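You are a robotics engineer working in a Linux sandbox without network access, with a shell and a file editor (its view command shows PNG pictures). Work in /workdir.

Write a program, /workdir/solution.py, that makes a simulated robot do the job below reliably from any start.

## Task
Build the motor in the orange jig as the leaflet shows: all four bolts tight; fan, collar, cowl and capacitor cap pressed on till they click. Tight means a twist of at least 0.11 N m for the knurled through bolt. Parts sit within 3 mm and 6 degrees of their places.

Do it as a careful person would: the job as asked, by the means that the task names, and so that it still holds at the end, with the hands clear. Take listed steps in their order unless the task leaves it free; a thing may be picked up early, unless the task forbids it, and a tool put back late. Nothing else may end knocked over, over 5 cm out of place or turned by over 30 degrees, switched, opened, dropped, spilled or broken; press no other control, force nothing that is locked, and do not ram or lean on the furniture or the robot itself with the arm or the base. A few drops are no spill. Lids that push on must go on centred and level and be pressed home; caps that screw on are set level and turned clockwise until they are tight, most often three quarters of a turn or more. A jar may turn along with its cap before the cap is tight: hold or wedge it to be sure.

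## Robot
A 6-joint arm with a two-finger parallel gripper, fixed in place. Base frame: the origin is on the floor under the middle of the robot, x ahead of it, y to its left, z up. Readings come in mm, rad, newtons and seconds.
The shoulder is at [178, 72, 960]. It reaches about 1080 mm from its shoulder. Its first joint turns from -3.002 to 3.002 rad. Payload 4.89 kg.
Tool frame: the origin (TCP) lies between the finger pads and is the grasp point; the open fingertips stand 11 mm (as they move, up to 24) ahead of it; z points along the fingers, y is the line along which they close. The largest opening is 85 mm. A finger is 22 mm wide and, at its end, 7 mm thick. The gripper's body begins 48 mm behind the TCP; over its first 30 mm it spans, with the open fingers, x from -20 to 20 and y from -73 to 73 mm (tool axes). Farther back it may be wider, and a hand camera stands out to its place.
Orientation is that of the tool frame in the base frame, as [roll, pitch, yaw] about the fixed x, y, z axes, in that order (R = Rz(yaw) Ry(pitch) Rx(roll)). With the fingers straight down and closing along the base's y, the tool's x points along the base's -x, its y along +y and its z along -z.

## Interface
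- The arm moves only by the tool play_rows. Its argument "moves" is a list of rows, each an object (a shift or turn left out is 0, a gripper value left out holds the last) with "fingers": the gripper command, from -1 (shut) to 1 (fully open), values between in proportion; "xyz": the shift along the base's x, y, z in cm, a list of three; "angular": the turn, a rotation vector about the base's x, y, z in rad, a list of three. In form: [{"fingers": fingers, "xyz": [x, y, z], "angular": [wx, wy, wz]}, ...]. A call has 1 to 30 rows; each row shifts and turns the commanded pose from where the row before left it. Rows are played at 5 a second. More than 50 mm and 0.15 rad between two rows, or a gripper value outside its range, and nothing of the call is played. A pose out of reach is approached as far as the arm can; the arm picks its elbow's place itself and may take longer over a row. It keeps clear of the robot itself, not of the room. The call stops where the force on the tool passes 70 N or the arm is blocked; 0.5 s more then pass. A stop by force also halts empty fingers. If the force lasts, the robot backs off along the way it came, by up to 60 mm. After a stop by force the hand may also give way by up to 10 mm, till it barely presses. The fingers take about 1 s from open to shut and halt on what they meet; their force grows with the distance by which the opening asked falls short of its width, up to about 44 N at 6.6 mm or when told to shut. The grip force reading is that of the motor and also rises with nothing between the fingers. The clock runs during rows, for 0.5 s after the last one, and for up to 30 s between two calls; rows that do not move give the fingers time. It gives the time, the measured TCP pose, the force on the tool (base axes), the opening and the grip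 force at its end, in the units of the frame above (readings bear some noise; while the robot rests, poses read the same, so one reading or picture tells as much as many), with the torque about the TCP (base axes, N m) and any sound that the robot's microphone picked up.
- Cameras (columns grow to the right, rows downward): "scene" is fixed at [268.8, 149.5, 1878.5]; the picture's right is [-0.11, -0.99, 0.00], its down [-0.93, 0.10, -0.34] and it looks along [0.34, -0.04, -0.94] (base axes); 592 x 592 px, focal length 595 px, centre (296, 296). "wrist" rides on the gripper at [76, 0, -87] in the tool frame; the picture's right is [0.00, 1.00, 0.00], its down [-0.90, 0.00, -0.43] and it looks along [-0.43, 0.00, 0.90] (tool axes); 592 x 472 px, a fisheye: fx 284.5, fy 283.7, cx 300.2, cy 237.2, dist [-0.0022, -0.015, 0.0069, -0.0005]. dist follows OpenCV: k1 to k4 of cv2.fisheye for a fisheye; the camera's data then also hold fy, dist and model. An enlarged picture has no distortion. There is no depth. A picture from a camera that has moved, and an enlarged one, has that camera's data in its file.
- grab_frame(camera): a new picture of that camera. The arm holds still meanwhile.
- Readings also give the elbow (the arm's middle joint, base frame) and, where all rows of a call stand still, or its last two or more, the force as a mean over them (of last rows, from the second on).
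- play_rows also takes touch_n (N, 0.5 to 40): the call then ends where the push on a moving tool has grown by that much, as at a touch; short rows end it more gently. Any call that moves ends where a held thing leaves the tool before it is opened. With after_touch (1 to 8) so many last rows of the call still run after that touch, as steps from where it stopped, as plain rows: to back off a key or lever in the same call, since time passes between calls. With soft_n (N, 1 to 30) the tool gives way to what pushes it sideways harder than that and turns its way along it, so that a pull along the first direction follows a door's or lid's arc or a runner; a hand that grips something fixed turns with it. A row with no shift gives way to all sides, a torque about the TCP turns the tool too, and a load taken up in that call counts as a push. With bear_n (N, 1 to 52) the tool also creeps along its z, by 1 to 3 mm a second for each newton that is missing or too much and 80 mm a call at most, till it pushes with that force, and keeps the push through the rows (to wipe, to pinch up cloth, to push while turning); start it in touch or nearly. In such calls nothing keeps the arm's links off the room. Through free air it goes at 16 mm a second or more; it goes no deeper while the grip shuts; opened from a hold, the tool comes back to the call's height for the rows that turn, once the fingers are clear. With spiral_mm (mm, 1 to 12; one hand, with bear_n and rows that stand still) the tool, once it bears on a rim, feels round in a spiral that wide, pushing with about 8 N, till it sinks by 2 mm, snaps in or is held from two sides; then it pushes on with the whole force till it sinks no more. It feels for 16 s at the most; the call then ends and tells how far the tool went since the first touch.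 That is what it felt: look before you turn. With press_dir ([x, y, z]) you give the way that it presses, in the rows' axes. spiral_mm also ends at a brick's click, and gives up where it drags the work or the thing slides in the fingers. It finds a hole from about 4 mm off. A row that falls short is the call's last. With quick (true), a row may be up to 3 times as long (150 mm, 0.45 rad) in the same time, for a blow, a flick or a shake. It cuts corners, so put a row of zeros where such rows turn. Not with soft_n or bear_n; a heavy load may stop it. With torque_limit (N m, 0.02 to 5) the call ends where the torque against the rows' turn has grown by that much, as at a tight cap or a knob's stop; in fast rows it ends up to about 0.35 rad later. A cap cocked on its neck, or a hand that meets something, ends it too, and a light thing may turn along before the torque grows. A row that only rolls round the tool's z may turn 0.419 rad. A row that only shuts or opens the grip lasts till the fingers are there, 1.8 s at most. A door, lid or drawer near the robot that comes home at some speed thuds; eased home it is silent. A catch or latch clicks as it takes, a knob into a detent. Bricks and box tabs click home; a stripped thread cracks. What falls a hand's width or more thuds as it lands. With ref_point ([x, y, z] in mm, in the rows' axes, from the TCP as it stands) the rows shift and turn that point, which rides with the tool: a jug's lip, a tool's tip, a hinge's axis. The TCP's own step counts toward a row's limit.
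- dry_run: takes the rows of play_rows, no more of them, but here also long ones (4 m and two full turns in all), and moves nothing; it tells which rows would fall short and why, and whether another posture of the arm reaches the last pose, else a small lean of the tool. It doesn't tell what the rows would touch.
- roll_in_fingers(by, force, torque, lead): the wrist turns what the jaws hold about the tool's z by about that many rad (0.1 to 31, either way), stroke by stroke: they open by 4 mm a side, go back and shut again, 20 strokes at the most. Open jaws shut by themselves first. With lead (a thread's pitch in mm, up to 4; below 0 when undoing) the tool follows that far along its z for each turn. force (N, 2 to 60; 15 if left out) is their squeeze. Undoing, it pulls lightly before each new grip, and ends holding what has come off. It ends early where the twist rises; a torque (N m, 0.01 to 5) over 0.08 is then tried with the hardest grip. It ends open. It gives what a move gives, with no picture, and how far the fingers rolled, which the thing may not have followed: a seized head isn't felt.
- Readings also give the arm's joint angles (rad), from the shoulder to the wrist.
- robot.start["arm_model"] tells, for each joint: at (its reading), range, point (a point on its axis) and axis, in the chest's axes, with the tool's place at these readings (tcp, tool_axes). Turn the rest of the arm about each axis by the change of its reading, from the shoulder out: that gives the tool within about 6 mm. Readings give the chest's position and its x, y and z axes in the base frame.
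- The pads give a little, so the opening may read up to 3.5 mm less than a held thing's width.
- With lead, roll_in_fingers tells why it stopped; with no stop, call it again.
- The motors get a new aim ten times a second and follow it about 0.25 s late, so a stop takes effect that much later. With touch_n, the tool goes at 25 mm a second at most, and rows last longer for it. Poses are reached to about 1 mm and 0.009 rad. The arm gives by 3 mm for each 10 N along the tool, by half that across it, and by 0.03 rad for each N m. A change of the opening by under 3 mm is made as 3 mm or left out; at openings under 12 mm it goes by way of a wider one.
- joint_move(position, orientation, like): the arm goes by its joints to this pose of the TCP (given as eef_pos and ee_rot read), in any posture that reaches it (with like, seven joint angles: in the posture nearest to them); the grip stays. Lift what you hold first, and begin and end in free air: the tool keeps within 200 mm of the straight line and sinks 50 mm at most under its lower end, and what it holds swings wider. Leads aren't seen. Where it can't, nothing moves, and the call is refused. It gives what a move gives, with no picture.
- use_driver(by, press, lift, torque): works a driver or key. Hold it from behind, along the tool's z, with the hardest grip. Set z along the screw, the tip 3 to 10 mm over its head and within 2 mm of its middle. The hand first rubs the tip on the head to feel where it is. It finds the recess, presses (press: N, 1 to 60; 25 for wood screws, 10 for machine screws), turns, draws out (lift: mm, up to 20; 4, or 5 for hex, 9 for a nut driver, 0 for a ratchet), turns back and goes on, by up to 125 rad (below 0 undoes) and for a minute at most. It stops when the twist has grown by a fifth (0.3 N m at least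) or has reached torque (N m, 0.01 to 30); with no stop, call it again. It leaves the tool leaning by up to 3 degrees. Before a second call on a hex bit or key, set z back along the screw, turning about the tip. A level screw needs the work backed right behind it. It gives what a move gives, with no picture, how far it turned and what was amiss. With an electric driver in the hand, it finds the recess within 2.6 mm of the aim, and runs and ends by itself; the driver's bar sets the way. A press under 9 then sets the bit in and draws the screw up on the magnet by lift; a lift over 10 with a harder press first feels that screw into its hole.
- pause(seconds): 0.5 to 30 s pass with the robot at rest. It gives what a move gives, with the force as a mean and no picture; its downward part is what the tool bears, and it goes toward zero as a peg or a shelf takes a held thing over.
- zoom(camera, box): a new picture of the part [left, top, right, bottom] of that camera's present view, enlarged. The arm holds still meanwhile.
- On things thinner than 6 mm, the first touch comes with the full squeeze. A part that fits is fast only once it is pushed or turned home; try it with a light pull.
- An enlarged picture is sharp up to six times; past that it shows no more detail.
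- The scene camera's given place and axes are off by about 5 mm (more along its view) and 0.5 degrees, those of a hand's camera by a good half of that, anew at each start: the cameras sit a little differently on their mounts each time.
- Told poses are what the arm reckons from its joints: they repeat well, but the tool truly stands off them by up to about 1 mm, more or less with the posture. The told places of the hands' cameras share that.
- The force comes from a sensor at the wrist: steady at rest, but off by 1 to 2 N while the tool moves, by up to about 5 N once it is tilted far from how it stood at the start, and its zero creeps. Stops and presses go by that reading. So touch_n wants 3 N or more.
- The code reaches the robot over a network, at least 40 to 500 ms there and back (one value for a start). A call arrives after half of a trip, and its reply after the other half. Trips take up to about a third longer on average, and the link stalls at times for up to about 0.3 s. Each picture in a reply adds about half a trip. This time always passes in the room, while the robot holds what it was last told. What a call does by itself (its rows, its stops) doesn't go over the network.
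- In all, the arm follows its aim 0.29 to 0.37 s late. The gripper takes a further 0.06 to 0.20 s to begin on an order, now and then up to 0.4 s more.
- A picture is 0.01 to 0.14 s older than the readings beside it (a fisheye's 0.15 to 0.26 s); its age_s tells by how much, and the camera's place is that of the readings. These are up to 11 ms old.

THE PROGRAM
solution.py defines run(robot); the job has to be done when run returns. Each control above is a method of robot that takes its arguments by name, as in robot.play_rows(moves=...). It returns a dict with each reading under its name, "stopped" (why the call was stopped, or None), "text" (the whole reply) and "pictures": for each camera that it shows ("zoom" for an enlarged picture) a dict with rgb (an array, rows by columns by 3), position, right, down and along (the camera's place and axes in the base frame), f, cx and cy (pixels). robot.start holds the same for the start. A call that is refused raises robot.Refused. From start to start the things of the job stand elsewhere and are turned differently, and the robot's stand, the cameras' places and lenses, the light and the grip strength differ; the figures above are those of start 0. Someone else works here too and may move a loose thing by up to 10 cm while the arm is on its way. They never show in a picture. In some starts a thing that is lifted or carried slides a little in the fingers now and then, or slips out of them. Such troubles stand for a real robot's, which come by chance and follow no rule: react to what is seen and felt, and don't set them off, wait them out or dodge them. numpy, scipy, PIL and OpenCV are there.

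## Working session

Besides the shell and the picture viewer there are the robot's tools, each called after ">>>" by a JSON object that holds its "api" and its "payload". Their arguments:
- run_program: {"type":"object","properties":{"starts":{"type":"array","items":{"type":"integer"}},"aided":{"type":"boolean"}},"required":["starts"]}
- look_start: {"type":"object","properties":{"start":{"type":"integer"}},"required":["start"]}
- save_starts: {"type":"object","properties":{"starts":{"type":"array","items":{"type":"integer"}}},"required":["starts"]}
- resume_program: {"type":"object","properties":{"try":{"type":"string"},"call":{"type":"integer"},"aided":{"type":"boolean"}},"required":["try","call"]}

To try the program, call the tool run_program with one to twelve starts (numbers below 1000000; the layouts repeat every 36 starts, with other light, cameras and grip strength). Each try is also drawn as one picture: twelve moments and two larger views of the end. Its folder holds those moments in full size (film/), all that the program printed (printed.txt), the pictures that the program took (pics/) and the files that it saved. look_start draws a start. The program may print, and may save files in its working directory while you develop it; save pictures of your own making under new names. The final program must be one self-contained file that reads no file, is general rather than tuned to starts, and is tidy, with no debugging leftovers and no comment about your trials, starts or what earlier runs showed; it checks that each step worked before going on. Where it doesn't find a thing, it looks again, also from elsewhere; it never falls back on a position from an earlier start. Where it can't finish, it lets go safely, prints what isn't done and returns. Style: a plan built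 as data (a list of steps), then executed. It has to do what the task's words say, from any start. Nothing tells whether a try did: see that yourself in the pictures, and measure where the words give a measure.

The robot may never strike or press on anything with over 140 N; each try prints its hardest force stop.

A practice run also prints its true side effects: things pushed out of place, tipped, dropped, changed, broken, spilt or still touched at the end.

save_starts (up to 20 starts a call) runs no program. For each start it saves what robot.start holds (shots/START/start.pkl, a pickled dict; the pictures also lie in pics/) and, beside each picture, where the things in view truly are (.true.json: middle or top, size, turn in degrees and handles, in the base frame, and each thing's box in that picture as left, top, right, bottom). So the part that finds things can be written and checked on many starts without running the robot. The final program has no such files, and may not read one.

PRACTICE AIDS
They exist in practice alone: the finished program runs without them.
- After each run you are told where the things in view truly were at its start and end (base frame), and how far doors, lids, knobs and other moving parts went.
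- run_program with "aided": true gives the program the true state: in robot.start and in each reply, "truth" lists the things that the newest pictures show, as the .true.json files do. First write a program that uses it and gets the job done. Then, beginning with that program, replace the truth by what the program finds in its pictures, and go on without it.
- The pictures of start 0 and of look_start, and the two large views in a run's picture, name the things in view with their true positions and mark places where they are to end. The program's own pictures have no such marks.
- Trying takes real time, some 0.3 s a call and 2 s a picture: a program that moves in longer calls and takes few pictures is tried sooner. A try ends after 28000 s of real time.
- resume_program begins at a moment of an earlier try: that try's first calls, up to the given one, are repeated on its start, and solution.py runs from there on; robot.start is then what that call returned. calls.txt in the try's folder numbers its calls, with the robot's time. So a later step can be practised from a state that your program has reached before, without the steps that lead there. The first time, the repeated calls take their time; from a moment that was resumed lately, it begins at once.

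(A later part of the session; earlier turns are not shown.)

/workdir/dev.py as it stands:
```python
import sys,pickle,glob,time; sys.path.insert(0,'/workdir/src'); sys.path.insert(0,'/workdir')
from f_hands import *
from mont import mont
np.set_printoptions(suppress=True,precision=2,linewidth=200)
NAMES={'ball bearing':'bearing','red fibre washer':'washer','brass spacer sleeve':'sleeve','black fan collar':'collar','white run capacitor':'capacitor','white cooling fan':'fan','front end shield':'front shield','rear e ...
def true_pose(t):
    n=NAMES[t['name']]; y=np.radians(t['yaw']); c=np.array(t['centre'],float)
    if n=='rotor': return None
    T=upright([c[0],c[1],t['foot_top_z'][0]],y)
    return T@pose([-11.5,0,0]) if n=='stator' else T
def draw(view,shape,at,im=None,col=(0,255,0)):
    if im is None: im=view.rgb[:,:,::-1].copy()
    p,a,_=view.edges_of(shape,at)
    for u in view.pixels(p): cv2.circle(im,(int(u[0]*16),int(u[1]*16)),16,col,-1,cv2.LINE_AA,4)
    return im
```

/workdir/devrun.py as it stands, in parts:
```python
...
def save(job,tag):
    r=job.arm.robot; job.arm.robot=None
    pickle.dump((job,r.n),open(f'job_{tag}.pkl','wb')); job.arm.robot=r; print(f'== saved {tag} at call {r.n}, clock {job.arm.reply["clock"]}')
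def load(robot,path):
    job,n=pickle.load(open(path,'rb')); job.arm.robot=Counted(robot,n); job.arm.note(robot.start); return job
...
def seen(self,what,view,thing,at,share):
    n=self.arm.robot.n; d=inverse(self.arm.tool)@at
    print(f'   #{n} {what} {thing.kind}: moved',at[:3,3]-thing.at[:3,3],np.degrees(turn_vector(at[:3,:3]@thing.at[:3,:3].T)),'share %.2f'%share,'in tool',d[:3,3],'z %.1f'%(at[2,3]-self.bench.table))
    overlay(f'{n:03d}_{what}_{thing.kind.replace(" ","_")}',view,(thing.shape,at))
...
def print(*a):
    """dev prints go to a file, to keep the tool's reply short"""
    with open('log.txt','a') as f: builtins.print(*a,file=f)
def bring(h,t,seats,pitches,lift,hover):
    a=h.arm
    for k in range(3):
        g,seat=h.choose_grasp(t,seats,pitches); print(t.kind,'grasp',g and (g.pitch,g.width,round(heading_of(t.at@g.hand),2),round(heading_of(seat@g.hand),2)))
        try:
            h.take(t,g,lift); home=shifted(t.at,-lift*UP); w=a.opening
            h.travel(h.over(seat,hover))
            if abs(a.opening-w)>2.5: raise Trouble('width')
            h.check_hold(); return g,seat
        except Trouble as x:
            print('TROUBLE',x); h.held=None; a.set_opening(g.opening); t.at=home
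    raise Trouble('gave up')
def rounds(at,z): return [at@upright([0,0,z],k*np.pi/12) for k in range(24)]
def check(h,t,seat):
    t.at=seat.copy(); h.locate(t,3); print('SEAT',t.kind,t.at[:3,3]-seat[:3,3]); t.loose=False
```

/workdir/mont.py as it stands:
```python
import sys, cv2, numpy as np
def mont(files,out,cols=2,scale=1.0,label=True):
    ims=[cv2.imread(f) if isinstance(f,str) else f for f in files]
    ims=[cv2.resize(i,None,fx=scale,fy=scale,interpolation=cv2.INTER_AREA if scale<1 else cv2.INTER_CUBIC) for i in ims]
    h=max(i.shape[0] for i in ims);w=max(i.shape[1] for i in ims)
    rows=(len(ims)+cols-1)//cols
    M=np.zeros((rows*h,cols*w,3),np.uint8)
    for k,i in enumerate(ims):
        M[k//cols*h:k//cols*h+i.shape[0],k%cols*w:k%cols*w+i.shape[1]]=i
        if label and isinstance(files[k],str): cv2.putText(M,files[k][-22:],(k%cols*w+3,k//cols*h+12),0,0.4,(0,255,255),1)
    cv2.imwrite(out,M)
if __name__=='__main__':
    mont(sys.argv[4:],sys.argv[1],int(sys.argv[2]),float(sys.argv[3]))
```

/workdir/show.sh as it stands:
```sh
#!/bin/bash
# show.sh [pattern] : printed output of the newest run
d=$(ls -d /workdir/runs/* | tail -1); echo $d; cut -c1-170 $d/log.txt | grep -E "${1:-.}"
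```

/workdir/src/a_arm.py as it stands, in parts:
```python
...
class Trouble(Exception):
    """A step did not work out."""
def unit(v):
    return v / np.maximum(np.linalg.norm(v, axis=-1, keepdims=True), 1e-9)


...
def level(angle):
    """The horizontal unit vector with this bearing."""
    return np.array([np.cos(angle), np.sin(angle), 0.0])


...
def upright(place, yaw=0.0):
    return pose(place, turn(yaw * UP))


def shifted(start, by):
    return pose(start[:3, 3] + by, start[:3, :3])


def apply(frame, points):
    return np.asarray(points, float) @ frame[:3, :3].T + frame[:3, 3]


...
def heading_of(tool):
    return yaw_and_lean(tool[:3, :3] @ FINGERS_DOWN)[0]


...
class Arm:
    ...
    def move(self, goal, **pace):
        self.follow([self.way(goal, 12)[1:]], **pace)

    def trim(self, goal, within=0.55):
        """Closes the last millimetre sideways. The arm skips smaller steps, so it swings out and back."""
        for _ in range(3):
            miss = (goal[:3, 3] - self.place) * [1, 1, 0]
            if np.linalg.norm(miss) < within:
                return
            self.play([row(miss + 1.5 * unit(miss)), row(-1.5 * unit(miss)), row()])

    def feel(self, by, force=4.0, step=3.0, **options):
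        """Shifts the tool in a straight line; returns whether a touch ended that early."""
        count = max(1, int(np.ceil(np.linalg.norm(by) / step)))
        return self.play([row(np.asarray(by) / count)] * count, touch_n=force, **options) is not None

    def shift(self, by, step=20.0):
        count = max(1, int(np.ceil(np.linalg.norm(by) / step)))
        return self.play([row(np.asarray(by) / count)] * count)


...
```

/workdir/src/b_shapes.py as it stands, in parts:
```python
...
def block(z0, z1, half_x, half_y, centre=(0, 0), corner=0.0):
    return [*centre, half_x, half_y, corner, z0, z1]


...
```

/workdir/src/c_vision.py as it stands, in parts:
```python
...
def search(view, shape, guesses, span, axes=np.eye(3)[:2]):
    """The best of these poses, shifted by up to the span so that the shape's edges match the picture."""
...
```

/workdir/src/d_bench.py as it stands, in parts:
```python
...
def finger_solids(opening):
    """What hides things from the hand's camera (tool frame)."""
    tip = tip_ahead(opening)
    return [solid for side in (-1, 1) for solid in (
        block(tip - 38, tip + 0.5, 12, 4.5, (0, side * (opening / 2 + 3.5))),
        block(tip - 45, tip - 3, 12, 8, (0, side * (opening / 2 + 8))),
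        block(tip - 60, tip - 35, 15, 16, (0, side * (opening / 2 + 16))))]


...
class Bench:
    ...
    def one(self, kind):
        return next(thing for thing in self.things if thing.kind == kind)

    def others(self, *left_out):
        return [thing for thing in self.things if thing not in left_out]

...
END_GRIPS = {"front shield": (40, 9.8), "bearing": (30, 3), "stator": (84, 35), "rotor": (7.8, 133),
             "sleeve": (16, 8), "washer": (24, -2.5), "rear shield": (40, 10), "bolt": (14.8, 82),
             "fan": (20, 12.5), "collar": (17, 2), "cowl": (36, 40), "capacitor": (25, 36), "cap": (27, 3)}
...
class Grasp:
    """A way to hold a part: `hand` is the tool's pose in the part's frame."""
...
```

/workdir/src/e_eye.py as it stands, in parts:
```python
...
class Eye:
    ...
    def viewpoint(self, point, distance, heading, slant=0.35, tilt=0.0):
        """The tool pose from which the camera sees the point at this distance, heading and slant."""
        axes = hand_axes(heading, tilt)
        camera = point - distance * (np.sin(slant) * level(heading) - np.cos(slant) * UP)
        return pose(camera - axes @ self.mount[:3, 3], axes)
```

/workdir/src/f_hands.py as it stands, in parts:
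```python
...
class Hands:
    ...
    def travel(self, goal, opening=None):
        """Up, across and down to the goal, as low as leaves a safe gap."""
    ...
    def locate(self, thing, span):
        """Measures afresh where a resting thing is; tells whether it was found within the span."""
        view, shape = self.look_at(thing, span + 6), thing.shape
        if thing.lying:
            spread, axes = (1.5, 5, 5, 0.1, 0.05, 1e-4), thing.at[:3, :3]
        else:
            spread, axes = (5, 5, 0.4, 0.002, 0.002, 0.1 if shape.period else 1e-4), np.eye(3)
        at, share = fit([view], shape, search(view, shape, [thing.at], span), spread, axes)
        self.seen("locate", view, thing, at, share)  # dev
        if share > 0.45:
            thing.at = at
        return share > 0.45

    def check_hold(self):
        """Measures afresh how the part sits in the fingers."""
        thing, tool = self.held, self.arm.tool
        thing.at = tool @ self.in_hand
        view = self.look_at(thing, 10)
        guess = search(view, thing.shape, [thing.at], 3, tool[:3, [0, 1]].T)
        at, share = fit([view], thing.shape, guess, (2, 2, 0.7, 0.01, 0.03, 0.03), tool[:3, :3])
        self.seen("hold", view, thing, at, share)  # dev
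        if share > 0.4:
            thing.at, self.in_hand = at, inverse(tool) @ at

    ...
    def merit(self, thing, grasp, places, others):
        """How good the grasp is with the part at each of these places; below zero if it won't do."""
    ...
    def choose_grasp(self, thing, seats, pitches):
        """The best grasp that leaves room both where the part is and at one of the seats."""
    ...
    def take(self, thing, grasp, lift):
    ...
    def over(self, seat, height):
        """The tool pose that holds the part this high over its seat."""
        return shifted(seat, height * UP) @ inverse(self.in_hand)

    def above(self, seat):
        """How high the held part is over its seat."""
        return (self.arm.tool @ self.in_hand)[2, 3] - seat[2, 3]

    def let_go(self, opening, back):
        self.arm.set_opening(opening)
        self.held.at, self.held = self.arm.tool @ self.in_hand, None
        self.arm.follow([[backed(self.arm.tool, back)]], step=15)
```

View /tmp/m.png

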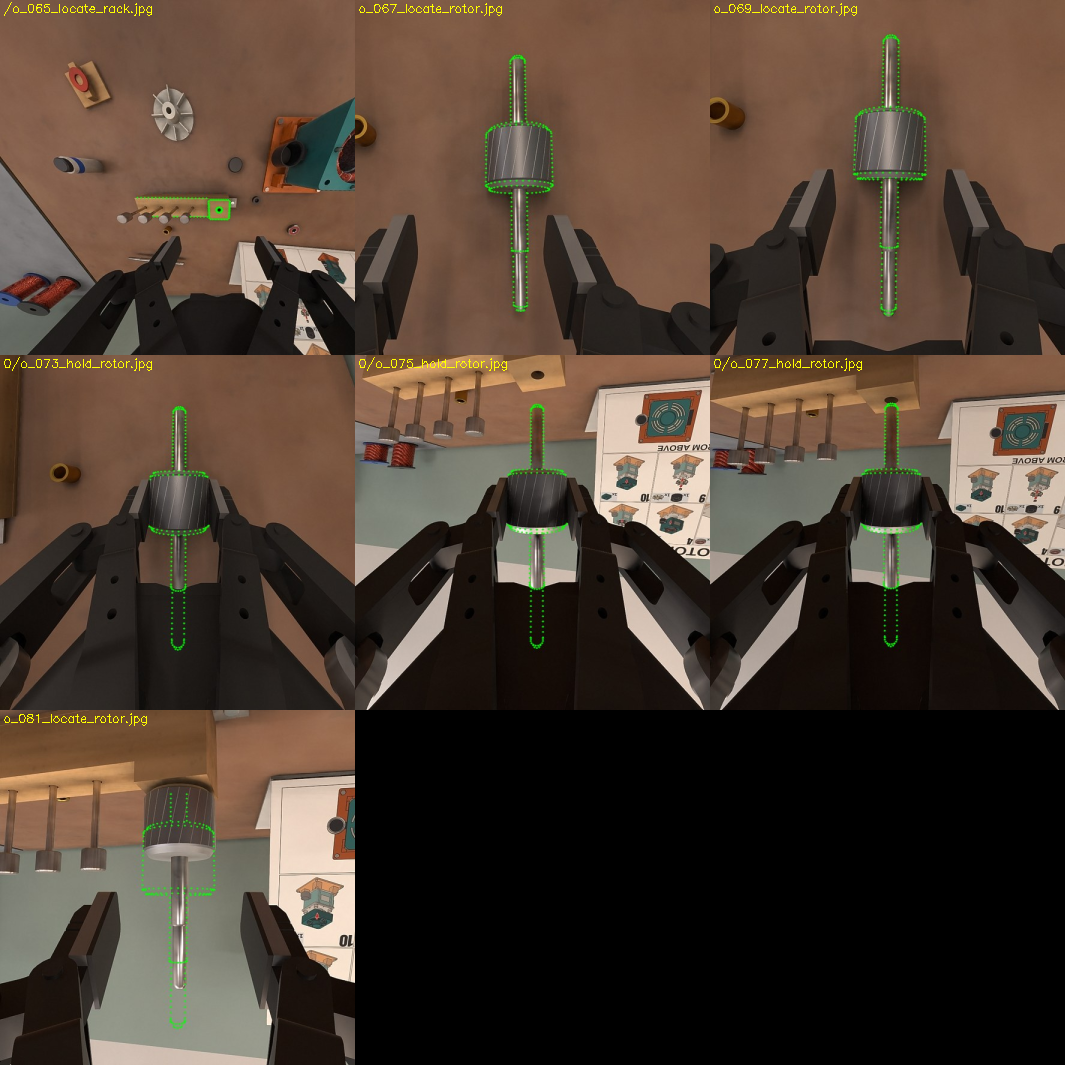

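```bash
cd /workdir && python3 - <<'E'
s=open('src/d_bench.py').read()
s=s.replace('''    return [solid for side in (-1, 1) for solid in (
        block(tip - 38,''','''    return [block(-110, -49, 21, 40)] + [solid for side in (-1, 1) for solid in (
        block(tip - 38,''')
open('src/d_bench.py','w').write(s)
E
cat > solution.py <<'E'
import sys; sys.path.insert(0,'/workdir')
from devrun import *
def run(robot):
    h=load(robot,'/workdir/runs/018_start0/job_rotor.pkl'); a=h.arm; e=h.eye; b=h.bench; a.robot.verbose=True
    t=b.one('rotor'); rack=b.one('rack'); t.at=rack.at@upright([0,0,4]); h.locate(t,3)
    J=b.one('front shield').at@upright([0,0,-34])
    g,seat=h.choose_grasp(t,rounds(J,8),[0]); h.take(t,g,60)
    seat=shifted(seat,-UP)
    h.travel(h.over(seat,120)); h.check_hold(); a.move(h.over(seat,62),step=15); h.check_hold(); a.trim(h.over(seat,62))
    print('touch',a.feel(-66*UP,8,3),h.above(seat))
    h.let_go(g.opening,50); check(h,t,seat)
    save(h,'rotor')
    for kind,z in (('sleeve',95),('bearing',114),('washer',123)):
        t=[x for x in b.things if x.kind==kind and x.loose][0]
        if kind=='washer':
            seats=rounds(J,z+3); g=max((Grasp(az,0,*END_GRIPS[kind]) for az in np.arange(24)*np.pi/12),key=lambda g:h.merit(t,g,[t.at],b.others(t))[0])
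        g,seat=h.choose_grasp(t,rounds(J,z+30),[0,.25]); print(kind,g and (g.pitch,heading_of(t.at@g.hand))); seat=shifted(seat,-30*UP); h.take(t,g,25)
        up=166-z+8
        h.travel(h.over(seat,up+15)); h.check_hold(); a.move(h.over(seat,up),step=15); a.trim(h.over(seat,up))
        print('touch',a.feel(-(up+3)*UP,5,3),h.above(seat))
        h.let_go(g.opening,up+10); check(h,t,seat)
        save(h,kind)
E
```

```text
(no output)
```

>>> {"api": "resume_program", "payload": {"try": "018_start0", "call": 81}}

```text
start 0: the program crashed; ended at 135 s after 3 calls; force stops 0; side effects: none; picture: runs/019_start0/film.png
truly, at the start (base frame, mm): front end shield middle [555.0, 239.0, 749.0], turned -123.0 degrees; ball bearing middle [782.0, 107.0, 744.0], turned 163.0 degrees; teal motor stator middle [742.0, 222.0, 777.0], turned 80.0 degrees; motor rotor middle [881.0, -272.0, 760.0], turned -8.0 degrees; brass spacer sleeve middle [782.0, -226.0, 749.0], turned -174.0 degrees; ball bearing middle [599.0, -10.0, 744.0], turned 15.0 degrees; red fibre washer middle [521.0, -300.0, 755.0], turned -75.0 degrees; rear end shield middle [556.0, 500.0, 750.0], turned -27.0 degrees; white run capacitor middle [635.0, -345.0, 767.0], turned -75.0 degrees; knurled through bolt middle [710.0, -146.0, 790.0], turned -90.0 degrees; knurled through bolt middle [710.0, -178.0, 790.0], turned -90.0 degrees; knurled through bolt middle [710.0, -210.0, 790.0], turned -90.0 degrees; knurled through bolt middle [710.0, -242.0, 790.0], turned -90.0 degrees; white cooling fan middle [556.0, -172.0, 751.0], turned 92.0 degrees; black fan collar middle [702.0, -5.0, 744.0], turned 35.0 degrees; teal fan cowl middle [712.0, 501.0, 769.0], turned -25.0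 degrees
truly, at the end (base frame, mm): front end shield middle [620.0, 70.0, 783.0], turned 180.0 degrees; ball bearing middle [782.0, 107.0, 744.0], turned 163.0 degrees; teal motor stator middle [620.0, 59.0, 819.0], turned -90.0 degrees; motor rotor middle [871.0, -270.0, 760.0], turned -8.0 degrees; brass spacer sleeve middle [782.0, -226.0, 749.0], turned -174.0 degrees; ball bearing middle [620.0, 70.0, 791.0], turned 105.0 degrees; red fibre washer middle [521.0, -300.0, 755.0], turned -75.0 degrees; rear end shield middle [556.0, 500.0, 750.0], turned -27.0 degrees; white run capacitor middle [635.0, -345.0, 767.0], turned -75.0 degrees; knurled through bolt middle [710.0, -146.0, 790.0], turned -90.0 degrees; knurled through bolt middle [710.0, -178.0, 790.0], turned -90.0 degrees; knurled through bolt middle [710.0, -210.0, 790.0], turned -90.0 degrees; knurled through bolt middle [710.0, -242.0, 790.0], turned -90.0 degrees; white cooling fan middle [556.0, -172.0, 751.0], turned 92.0 degrees; black fan collar middle [702.0, -5.0, 744.0], turned 35.0 degrees; teal fan cowl middle [712.0, 501.0, 769.0], turned -25.0 degrees
Traceback (most recent call last):
  File "solution.py", line 7, in run
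    g,seat=h.choose_grasp(t,rounds(J,8),[0]); h.take(t,g,60)
                                              ~~~~~~^^^^^^^^
  File "/workdir/src/f_hands.py", line 127, in take
    raise Lost(f"the {thing.kind} has moved")
f_hands.Lost: the rotor has moved
```

```bash
cd /workdir && ./show.sh; tail -25 runs/018_start0/calls.txt | cut -c1-200; echo; tail -25 runs/019_start0/calls.txt | cut -c1-200; cat runs/019_start0/printed.txt | head
```

```text
/workdir/runs/019_start0
   #82 locate rotor: moved [-1.11 -3.84  0.12] [-0.01 -0.03 -0.  ] share 0.27 in tool [  28.72 -130.07  194.99] z 4.2
   #83 play_rows {} [709.7 -91.3 979.9] F [-0.2, 0.0, 0.1] w 17.2 | 
   #84 locate rotor: moved [-11.9   -0.17  -0.1 ] [-0.01 -0.05  0.  ] share 0.17 in tool [  9.79  -3.35 235.71] z 4.0
57 92.0 s play_rows
58 93.2 s play_rows
59 94.5 s play_rows
60 97.1 s play_rows
61 99.0 s play_rows
62 100.7 s play_rows
63 100.7 s zoom
64 104.8 s play_rows
65 104.9 s zoom
66 110.4 s play_rows
67 110.5 s zoom
68 112.0 s play_rows
69 112.1 s zoom
70 115.2 s play_rows
71 117.0 s play_rows
72 118.2 s play_rows
73 118.3 s zoom
74 124.0 s play_rows
75 124.1 s zoom
76 125.7 s play_rows
77 125.8 s zoom
78 129.3 s play_rows
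79 130.6 s play_rows
80 132.4 s play_rows
81 132.5 s zoom

60 97.1 s play_rows
61 99.0 s play_rows
62 100.7 s play_rows
63 100.7 s zoom
64 104.8 s play_rows
65 104.9 s zoom
66 110.4 s play_rows
67 110.5 s zoom
68 112.0 s play_rows
69 112.1 s zoom
70 115.2 s play_rows
71 117.0 s play_rows
72 118.2 s play_rows
73 118.3 s zoom
74 119.9 s play_rows
75 120.0 s zoom
76 121.7 s play_rows
77 121.7 s zoom
78 126.6 s play_rows
79 128.3 s play_rows
80 130.1 s play_rows
81 130.2 s zoom
82 130.3 s zoom
83 135.2 s play_rows
84 135.3 s zoom
Traceback (most recent call last):
  File "solution.py", line 7, in run
    g,seat=h.choose_grasp(t,rounds(J,8),[0]); h.take(t,g,60)
                                              ~~~~~~^^^^^^^^
  File "/workdir/src/f_hands.py", line 127, in take
    raise Lost(f"the {thing.kind} has moved")
```

View /workdir/runs/019_start0/film.png

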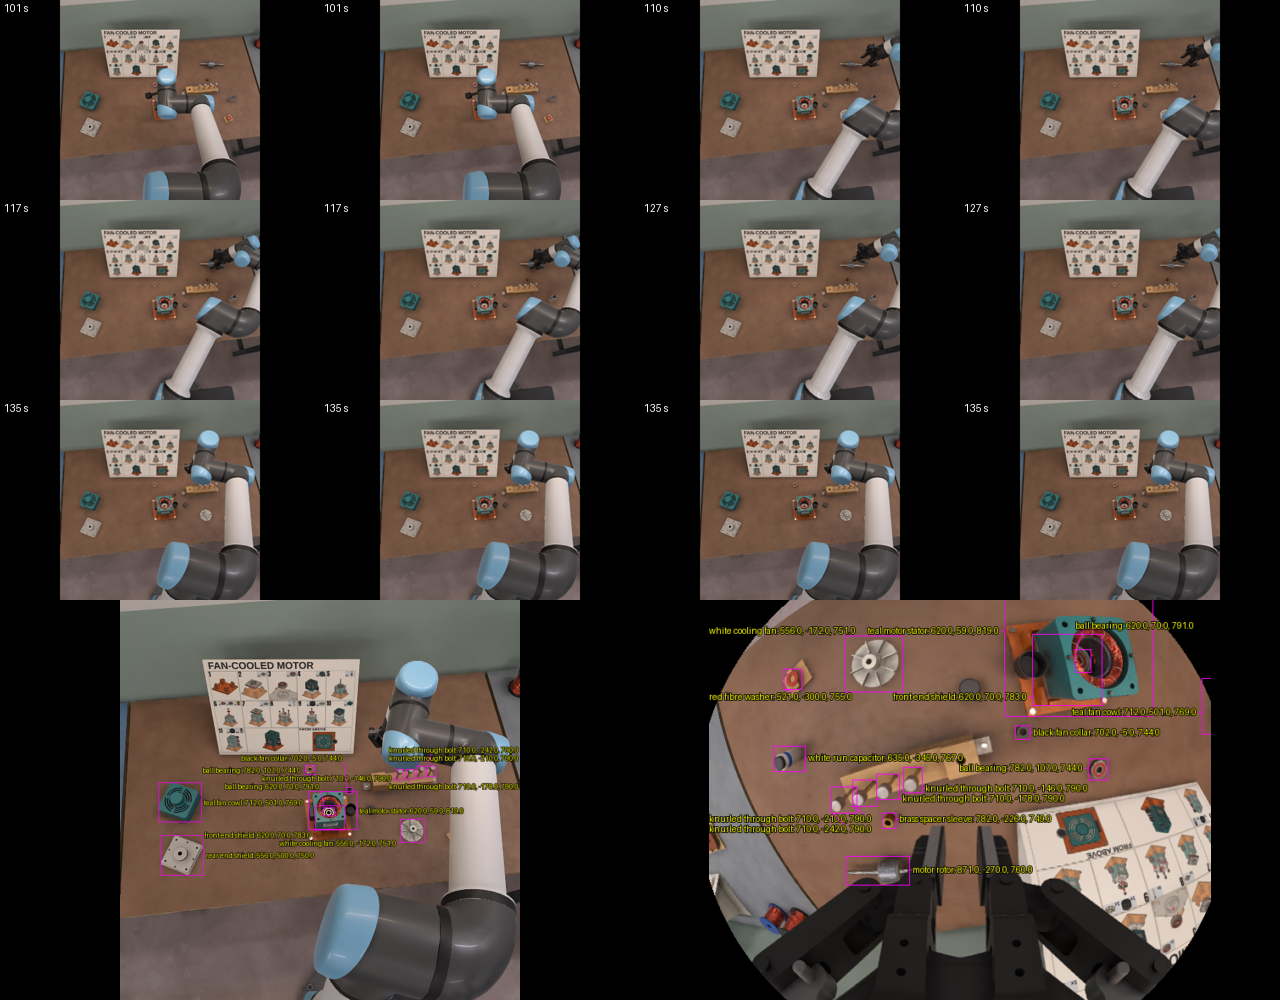

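```bash
cd /workdir
cat > solution.py <<'E'
import sys; sys.path.insert(0,'/workdir')
from devrun import *
def run(robot):
    h=load(robot,'/workdir/runs/017_start0/job_stator.pkl'); a=h.arm; e=h.eye; b=h.bench; a.robot.verbose=True
    SIDE_GRIPS['rotor']=SIDE_GRIPS['rotor'][:1]
    t=b.one('rotor'); rack=b.one('rack'); h.travel(e.viewpoint(apply(rack.at,[0,0,52]),200,0)); h.locate(rack,4)
    g,seat=bring(h,t,rounds(rack.at,8),[.785,.6,.95],25,70)
    a.move(h.over(seat,48),step=10); h.check_hold(); a.trim(h.over(seat,48))
    print('touch',a.feel(-58*UP,7,3),h.above(seat))
    h.let_go(g.opening,60); t.at=shifted(seat,-4*UP); h.locate(t,3); print('seat',t.at[:3,3]-seat[:3,3])
    save(h,'rack')
    J=b.one('front shield').at@upright([0,0,-34])
    g,seat=bring(h,t,rounds(J,8),[0],60,120)
    seat=shifted(seat,-UP)
    a.move(h.over(seat,62),step=15); h.check_hold(); a.trim(h.over(seat,62))
    print('touch',a.feel(-66*UP,8,3),h.above(seat))
    h.let_go(g.opening,50); check(h,t,seat)
    save(h,'rotor')
    for kind,z in (('sleeve',95),('bearing',114),('washer',123)):
        t=[x for x in b.things if x.kind==kind and x.loose][0]
        up=166-z+8
        g,seat=bring(h,t,rounds(J,z+up),[0,.25],25,15); seat=shifted(seat,-up*UP)
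        a.move(h.over(seat,up),step=15); a.trim(h.over(seat,up))
        print('touch',a.feel(-(up+3)*UP,5,3),h.above(seat))
        h.let_go(g.opening,up+10); check(h,t,seat)
        save(h,kind)
E
```

```text
(no output)
```

>>> {"api": "resume_program", "payload": {"try": "017_start0", "call": 63}}

```text
start 0: the program crashed; ended at 135 s after 21 calls; force stops 0; side effects: none; picture: runs/020_start0/film.png
truly, at the start (base frame, mm): front end shield middle [555.0, 239.0, 749.0], turned -123.0 degrees; ball bearing middle [782.0, 107.0, 744.0], turned 163.0 degrees; teal motor stator middle [742.0, 222.0, 777.0], turned 80.0 degrees; motor rotor middle [881.0, -272.0, 760.0], turned -8.0 degrees; brass spacer sleeve middle [782.0, -226.0, 749.0], turned -174.0 degrees; ball bearing middle [599.0, -10.0, 744.0], turned 15.0 degrees; red fibre washer middle [521.0, -300.0, 755.0], turned -75.0 degrees; rear end shield middle [556.0, 500.0, 750.0], turned -27.0 degrees; white run capacitor middle [635.0, -345.0, 767.0], turned -75.0 degrees; knurled through bolt middle [710.0, -146.0, 790.0], turned -90.0 degrees; knurled through bolt middle [710.0, -178.0, 790.0], turned -90.0 degrees; knurled through bolt middle [710.0, -210.0, 790.0], turned -90.0 degrees; knurled through bolt middle [710.0, -242.0, 790.0], turned -90.0 degrees; white cooling fan middle [556.0, -172.0, 751.0], turned 92.0 degrees; black fan collar middle [702.0, -5.0, 744.0], turned 35.0 degrees; teal fan cowl middle [712.0, 501.0, 769.0], turned -25.0 degrees
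truly, at the end (base frame, mm): front end shield middle [620.0, 70.0, 783.0], turned 180.0 degrees; ball bearing middle [782.0, 107.0, 744.0], turned 163.0 degrees; teal motor stator middle [620.0, 59.0, 819.0], turned -90.0 degrees; motor rotor middle [801.0, -108.0, 770.0], turned 74.0 degrees; brass spacer sleeve middle [782.0, -226.0, 749.0], turned -174.0 degrees; ball bearing middle [620.0, 70.0, 791.0], turned 105.0 degrees; red fibre washer middle [521.0, -300.0, 755.0], turned -75.0 degrees; rear end shield middle [556.0, 500.0, 750.0], turned -27.0 degrees; white run capacitor middle [635.0, -345.0, 767.0], turned -75.0 degrees; knurled through bolt middle [710.0, -146.0, 790.0], turned -90.0 degrees; knurled through bolt middle [710.0, -178.0, 790.0], turned -90.0 degrees; knurled through bolt middle [710.0, -210.0, 790.0], turned -90.0 degrees; knurled through bolt middle [710.0, -242.0, 790.0], turned -90.0 degrees; white cooling fan middle [556.0, -172.0, 751.0], turned 92.0 degrees; black fan collar middle [702.0, -5.0, 744.0], turned 35.0 degrees; teal fan cowl middle [712.0, 501.0, 769.0], turned -25.0 degrees
Traceback (most recent call last):
  File "/workdir/devrun.py", line 39, in bring
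    h.take(t,g,lift); home=shifted(t.at,-lift*UP); w=a.opening
    ~~~~~~^^^^^^^^^^
  File "/workdir/src/f_hands.py", line 127, in take
    raise Lost(f"the {thing.kind} has moved")
f_hands.Lost: the rotor has moved

During handling of the above exception, another exception occurred:

Traceback (most recent call last):
  File "solution.py", line 13, in run
    g,seat=bring(h,t,rounds(J,8),[0],60,120)
           ~~~~~^^^^^^^^^^^^^^^^^^^^^^^^^^^^
  File "/workdir/devrun.py", line 44, in bring
    print('TROUBLE',x); h.held=None; a.set_opening(g.opening); t.at=home
                                                                    ^^^^
UnboundLocalError: cannot access local variable 'home' where it is not associated with a value
```

```bash
cd /workdir && ./show.sh
```

```text
/workdir/runs/020_start0
   #64 play_rows {} [715.5 -93.5 895.9] F [-0.6, 0.5, 0.6] w 85.3 | 
   #65 locate rack: moved [-0.65  1.33  0.06] [-0.   -0.01  0.04] share 0.99 in tool [  5.43   2.05 155.55] z 0.1
rotor grasp (0.95, 40.6, np.float64(-1.71), np.float64(-0.26))
   #66 play_rows {} [ 851.2 -315.7  849.2] F [0.0, -0.4, 0.7] w 49.1 | 
   #67 locate rotor: moved [ 0.36  1.56 -0.52] [-0.01  0.   -0.35] share 0.60 in tool [ 52.38  24.86 145.86] z 19.8
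   #68 play_rows {} [ 877.3 -297.2  811.3] F [0.7, -0.2, 0.3] w 49.1 | 
   #69 locate rotor: moved [-0.12  0.45 -0.68] [ 0.24 -0.04  0.05] share 0.58 in tool [ 55.15  -0.29 103.78] z 19.1
   #70 play_rows {'touch_n': 7} [ 882.1 -267.4  769.5] F [-0.1, -0.9, 0.2] w 49.1 | 
   #71 play_rows {} [ 882.  -267.4  769.7] F [-0.2, -1.3, 0.5] w 40.5 | 
   #72 play_rows {} [ 881.4 -267.3  794.3] F [0.3, -0.4, -4.5] w 40.5 | 
   #73 hold rotor: moved [ 0.85 -0.74 -1.03] [-0.26  0.4  -0.58] share 0.59 in tool [53.93  0.49 52.87] z 42.7
   #74 play_rows {} [699.7 -88.6 892.9] F [-2.1, -0.3, -2.6] w 40.5 | 
   #75 hold rotor: moved [ 0.83 -1.08  0.96] [-0.64  0.44  0.44] share 0.59 in tool [52.52 -0.36 53.18] z 78.9
   #76 play_rows {} [697.5 -88.6 870.5] F [-3.1, -0.1, -2.7] w 40.5 | 
   #77 hold rotor: moved [-2.56  0.95 -0.51] [ 0.72  1.88 -0.15] share 0.58 in tool [54.52 -0.09 51.27] z 56.0
   #78 play_rows {'touch_n': 7} [697.4 -88.4 866.2] F [-2.7, 0.4, -2.1] w 40.5 | stopped in row 5: the force on the tool changed by as much a
touch True 43.649734788855426
   #79 play_rows {} [697.4 -88.4 866.3] F [-3.0, 0.1, 1.4] w 50.0 | 
   #80 play_rows {} [650.8 -75.7 900.4] F [-3.2, -0.2, 1.3] w 50.0 | 
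   #81 locate rotor: moved [-1.75  2.21  0.23] [ 0.03  0.02 -0.  ] share 0.04 in tool [ 92.26   1.83 138.63] z 4.3
seat [ 0.  0. -4.]
== saved rack at call 81, clock 129.9
rotor grasp (0, 7.8, np.float64(-0.26), np.float64(0.0))
   #82 play_rows {} [709.4 -91.6 979.7] F [-0.6, -0.4, 0.6] w 16.8 | 
   #83 locate rotor: moved [5.32 1.78 0.03] [-0.02  0.   -0.  ] share 0.19 in tool [ -4.99   3.61 235.3 ] z 4.1
TROUBLE the rotor has moved
   #84 play_rows {} [709.4 -91.6 979.7] F [-0.2, -0.4, 0.3] w 16.8 | 
```

```bash
cd /workdir && python3 mont.py /tmp/m.png 2 1 runs/020_start0/o_069*.jpg runs/020_start0/o_073*.jpg runs/020_start0/o_075*.jpg runs/020_start0/o_077*.jpg
```

```text
(no output)
```

View /tmp/m.png

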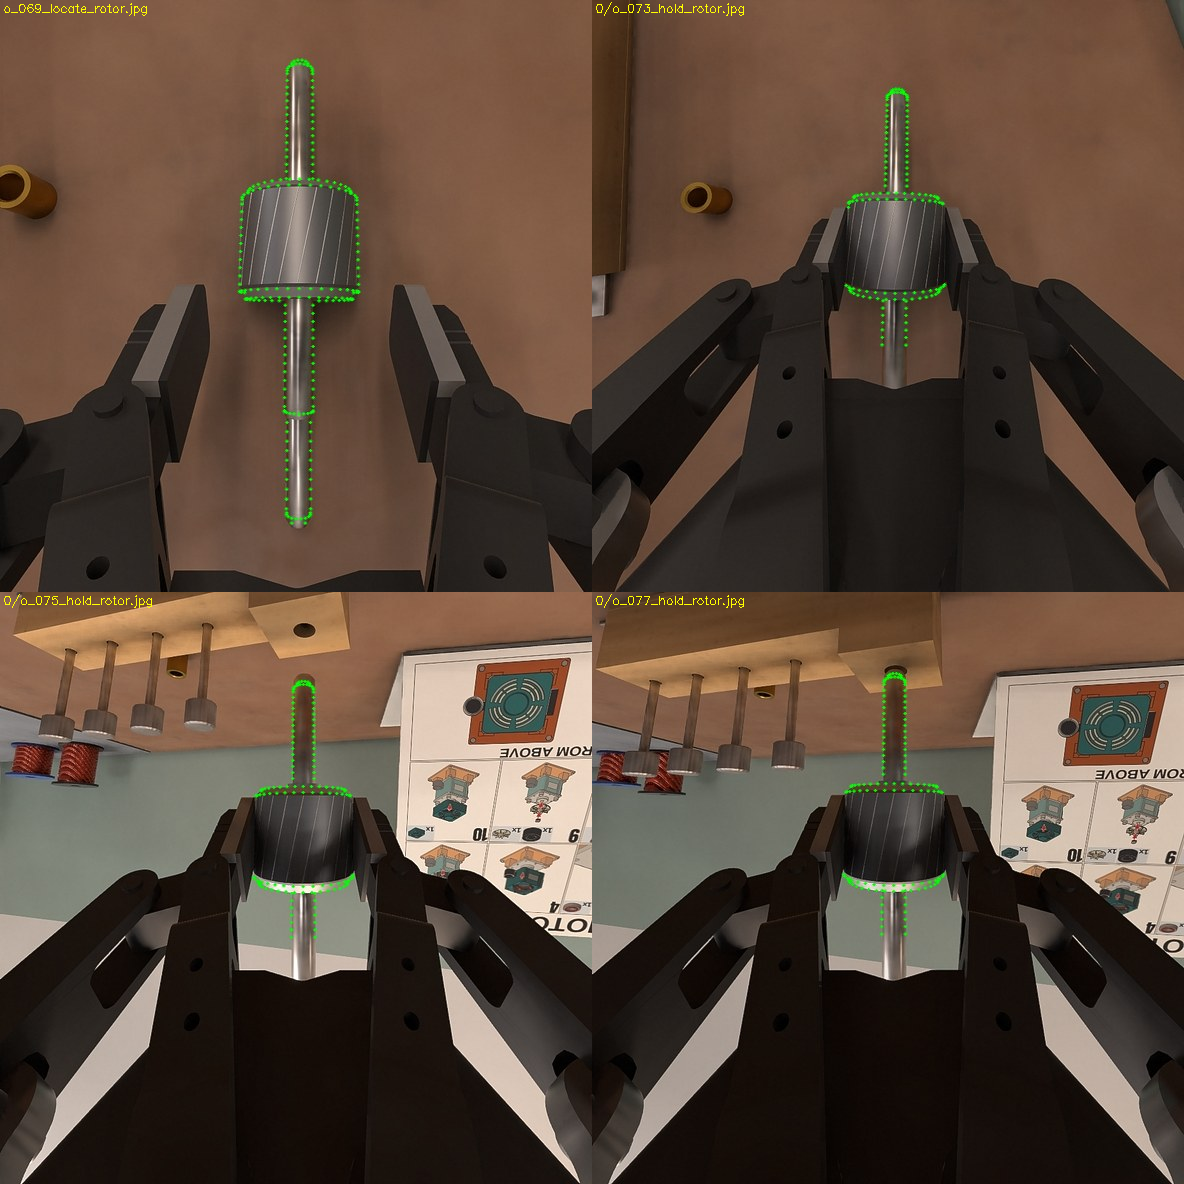

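```bash
cd /workdir && python3 - <<'E'
s=open('src/f_hands.py').read()
s=s.replace("spread, axes = (1.5, 5, 5, 0.1, 0.05, 1e-4), thing.at[:3, :3]",
"""along = unit(thing.at[:3, 2] * [1, 1, 0])
            spread, axes = (5, 5, 0.03, 1e-4, 3e-4, 0.1), np.c_[along, np.cross(UP, along), UP]""")
s=s.replace('''        guess = search(view, thing.shape, [thing.at], 3, tool[:3, [0, 1]].T)
        at, share = fit([view], thing.shape, guess, (2, 2, 0.7, 0.01, 0.03, 0.03), tool[:3, :3])
''','''        at, share = fit([view], thing.shape, thing.at, (0.3, 1, 0.1, 0.003, 0.001, 0.01), tool[:3, :3], (6, 3, 2))
        guess = search(view, thing.shape, [thing.at], 3, tool[:3, [0, 1]].T)
        slid, better = fit([view], thing.shape, guess, (2, 2, 2, 0.01, 0.05, 0.03), tool[:3, :3])
        self.seen("hold-loose", view, thing, slid, better)  # dev
        if better > share + 0.12:
            at, share = slid, better
''')
s=s.replace('''    def let_go(self''','''    def lower(self, seat, entry, guided, force, reach):
        """Lowers the held part until it is at most `guided` over its seat, feeling for the way in at `entry`."""
        ahead, aside = level(heading_of(self.arm.tool)), level(heading_of(self.arm.tool) + QUARTER)
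        for x, y in ((0, 0), (1, 0), (-1, 0), (0, 1), (0, -1), (2, 0), (-2, 0), (1, 1), (-1, -1), (1, -1), (-1, 1)):
            start = shifted(self.over(seat, entry + 4), reach * (x * ahead + y * aside))
            self.arm.move(start, step=12)
            self.arm.trim(start)
            self.arm.feel(-(entry + 6) * UP, force, 3)
            if self.above(seat) < guided:
                return
            self.arm.shift((entry + 4 - self.above(seat)) * UP, 10)
        raise Trouble(f"the {self.held.kind} does not go in")

    def let_go(self''')
open('src/f_hands.py','w').write(s)
s=open('devrun.py').read()
s=s.replace("    a=h.arm\n    for k in range(3):","    a=h.arm; home=t.at.copy()\n    for k in range(4):").replace("h.take(t,g,lift); home=shifted(t.at,-lift*UP); w=a.opening","h.take(t,g,lift); w=a.opening")
open('devrun.py','w').write(s)
E
cat > solution.py <<'E'
import sys; sys.path.insert(0,'/workdir')
from devrun import *
def run(robot):
    h=load(robot,'/workdir/runs/017_start0/job_stator.pkl'); a=h.arm; e=h.eye; b=h.bench; a.robot.verbose=True
    SIDE_GRIPS['rotor']=SIDE_GRIPS['rotor'][:1]
    t=b.one('rotor'); rack=b.one('rack'); h.travel(e.viewpoint(apply(rack.at,[0,0,52]),200,0)); h.locate(rack,4)
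    t.at[2,3]=b.table+20.4
    g,seat=bring(h,t,rounds(rack.at,8),[.785,.6,.95],25,70); seat=shifted(seat,-4*UP)
    h.lower(seat,48,28,7,3); print('above',h.above(seat))
    h.let_go(g.opening,60); t.at=seat.copy(); h.locate(t,3); print('seat',t.at[:3,3]-seat[:3,3])
    save(h,'rack')
    J=b.one('front shield').at@upright([0,0,-34])
    g,seat=bring(h,t,rounds(J,8),[0],60,120)
    seat=shifted(seat,-UP)
    h.lower(seat,56,30,8,2); print('above',h.above(seat))
    h.let_go(g.opening,50); check(h,t,seat)
    save(h,'rotor')
    for kind,z in (('sleeve',95),('bearing',114),('washer',123)):
        t=[x for x in b.things if x.kind==kind and x.loose][0]
        up=166-z
        g,seat=bring(h,t,rounds(J,z+up+8),[0,.25],25,15); seat=shifted(seat,-(up+8)*UP)
        h.lower(seat,up,up-15,5,1.5); print('above',h.above(seat))
        h.let_go(g.opening,up+10); check(h,t,seat)
        save(h,kind)
E
```

```text
(no output)
```

>>> {"api": "resume_program", "payload": {"try": "017_start0", "call": 63}}

```text
start 0: the program ran to its end; ended at 234 s after 80 calls; force stops 0; side effects: none; picture: runs/021_start0/film.png
truly, at the start (base frame, mm): front end shield middle [555.0, 239.0, 749.0], turned -123.0 degrees; ball bearing middle [782.0, 107.0, 744.0], turned 163.0 degrees; teal motor stator middle [742.0, 222.0, 777.0], turned 80.0 degrees; motor rotor middle [881.0, -272.0, 760.0], turned -8.0 degrees; brass spacer sleeve middle [782.0, -226.0, 749.0], turned -174.0 degrees; ball bearing middle [599.0, -10.0, 744.0], turned 15.0 degrees; red fibre washer middle [521.0, -300.0, 755.0], turned -75.0 degrees; rear end shield middle [556.0, 500.0, 750.0], turned -27.0 degrees; white run capacitor middle [635.0, -345.0, 767.0], turned -75.0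 degrees; knurled through bolt middle [710.0, -146.0, 790.0], turned -90.0 degrees; knurled through bolt middle [710.0, -178.0, 790.0], turned -90.0 degrees; knurled through bolt middle [710.0, -210.0, 790.0], turned -90.0 degrees; knurled through bolt middle [710.0, -242.0, 790.0], turned -90.0 degrees; white cooling fan middle [556.0, -172.0, 751.0], turned 92.0 degrees; black fan collar middle [702.0, -5.0, 744.0], turned 35.0 degrees; teal fan cowl middle [712.0, 501.0, 769.0], turned -25.0 degrees
truly, at the end (base frame, mm): front end shield middle [620.0, 70.0, 783.0], turned 180.0 degrees; ball bearing middle [620.0, 70.0, 858.0], turned 165.0 degrees; teal motor stator middle [620.0, 59.0, 819.0], turned -90.0 degrees; motor rotor middle [620.0, 70.0, 826.0], turned 101.0 degrees; red fibre washer middle [620.0, 70.0, 864.0], turned -75.0 degrees; rear end shield middle [556.0, 500.0, 750.0], turned -27.0 degrees; white run capacitor middle [635.0, -345.0, 767.0], turned -75.0 degrees; knurled through bolt middle [710.0, -146.0, 790.0], turned -90.0 degrees; knurled through bolt middle [710.0, -178.0, 790.0], turned -90.0 degrees; knurled through bolt middle [710.0, -210.0, 790.0], turned -90.0 degrees; knurled through bolt middle [710.0, -242.0, 790.0], turned -90.0 degrees; white cooling fan middle [556.0, -172.0, 751.0], turned 92.0 degrees; black fan collar middle [702.0, -5.0, 744.0], turned 35.0 degrees; teal fan cowl middle [712.0, 501.0, 769.0], turned -25.0 degrees; black capacitor cap middle [630.0, -60.0, 747.0], turned -5.0 degrees; motor leaflet middle [939.0, 165.0, 873.0], turned -96.0 degrees
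```

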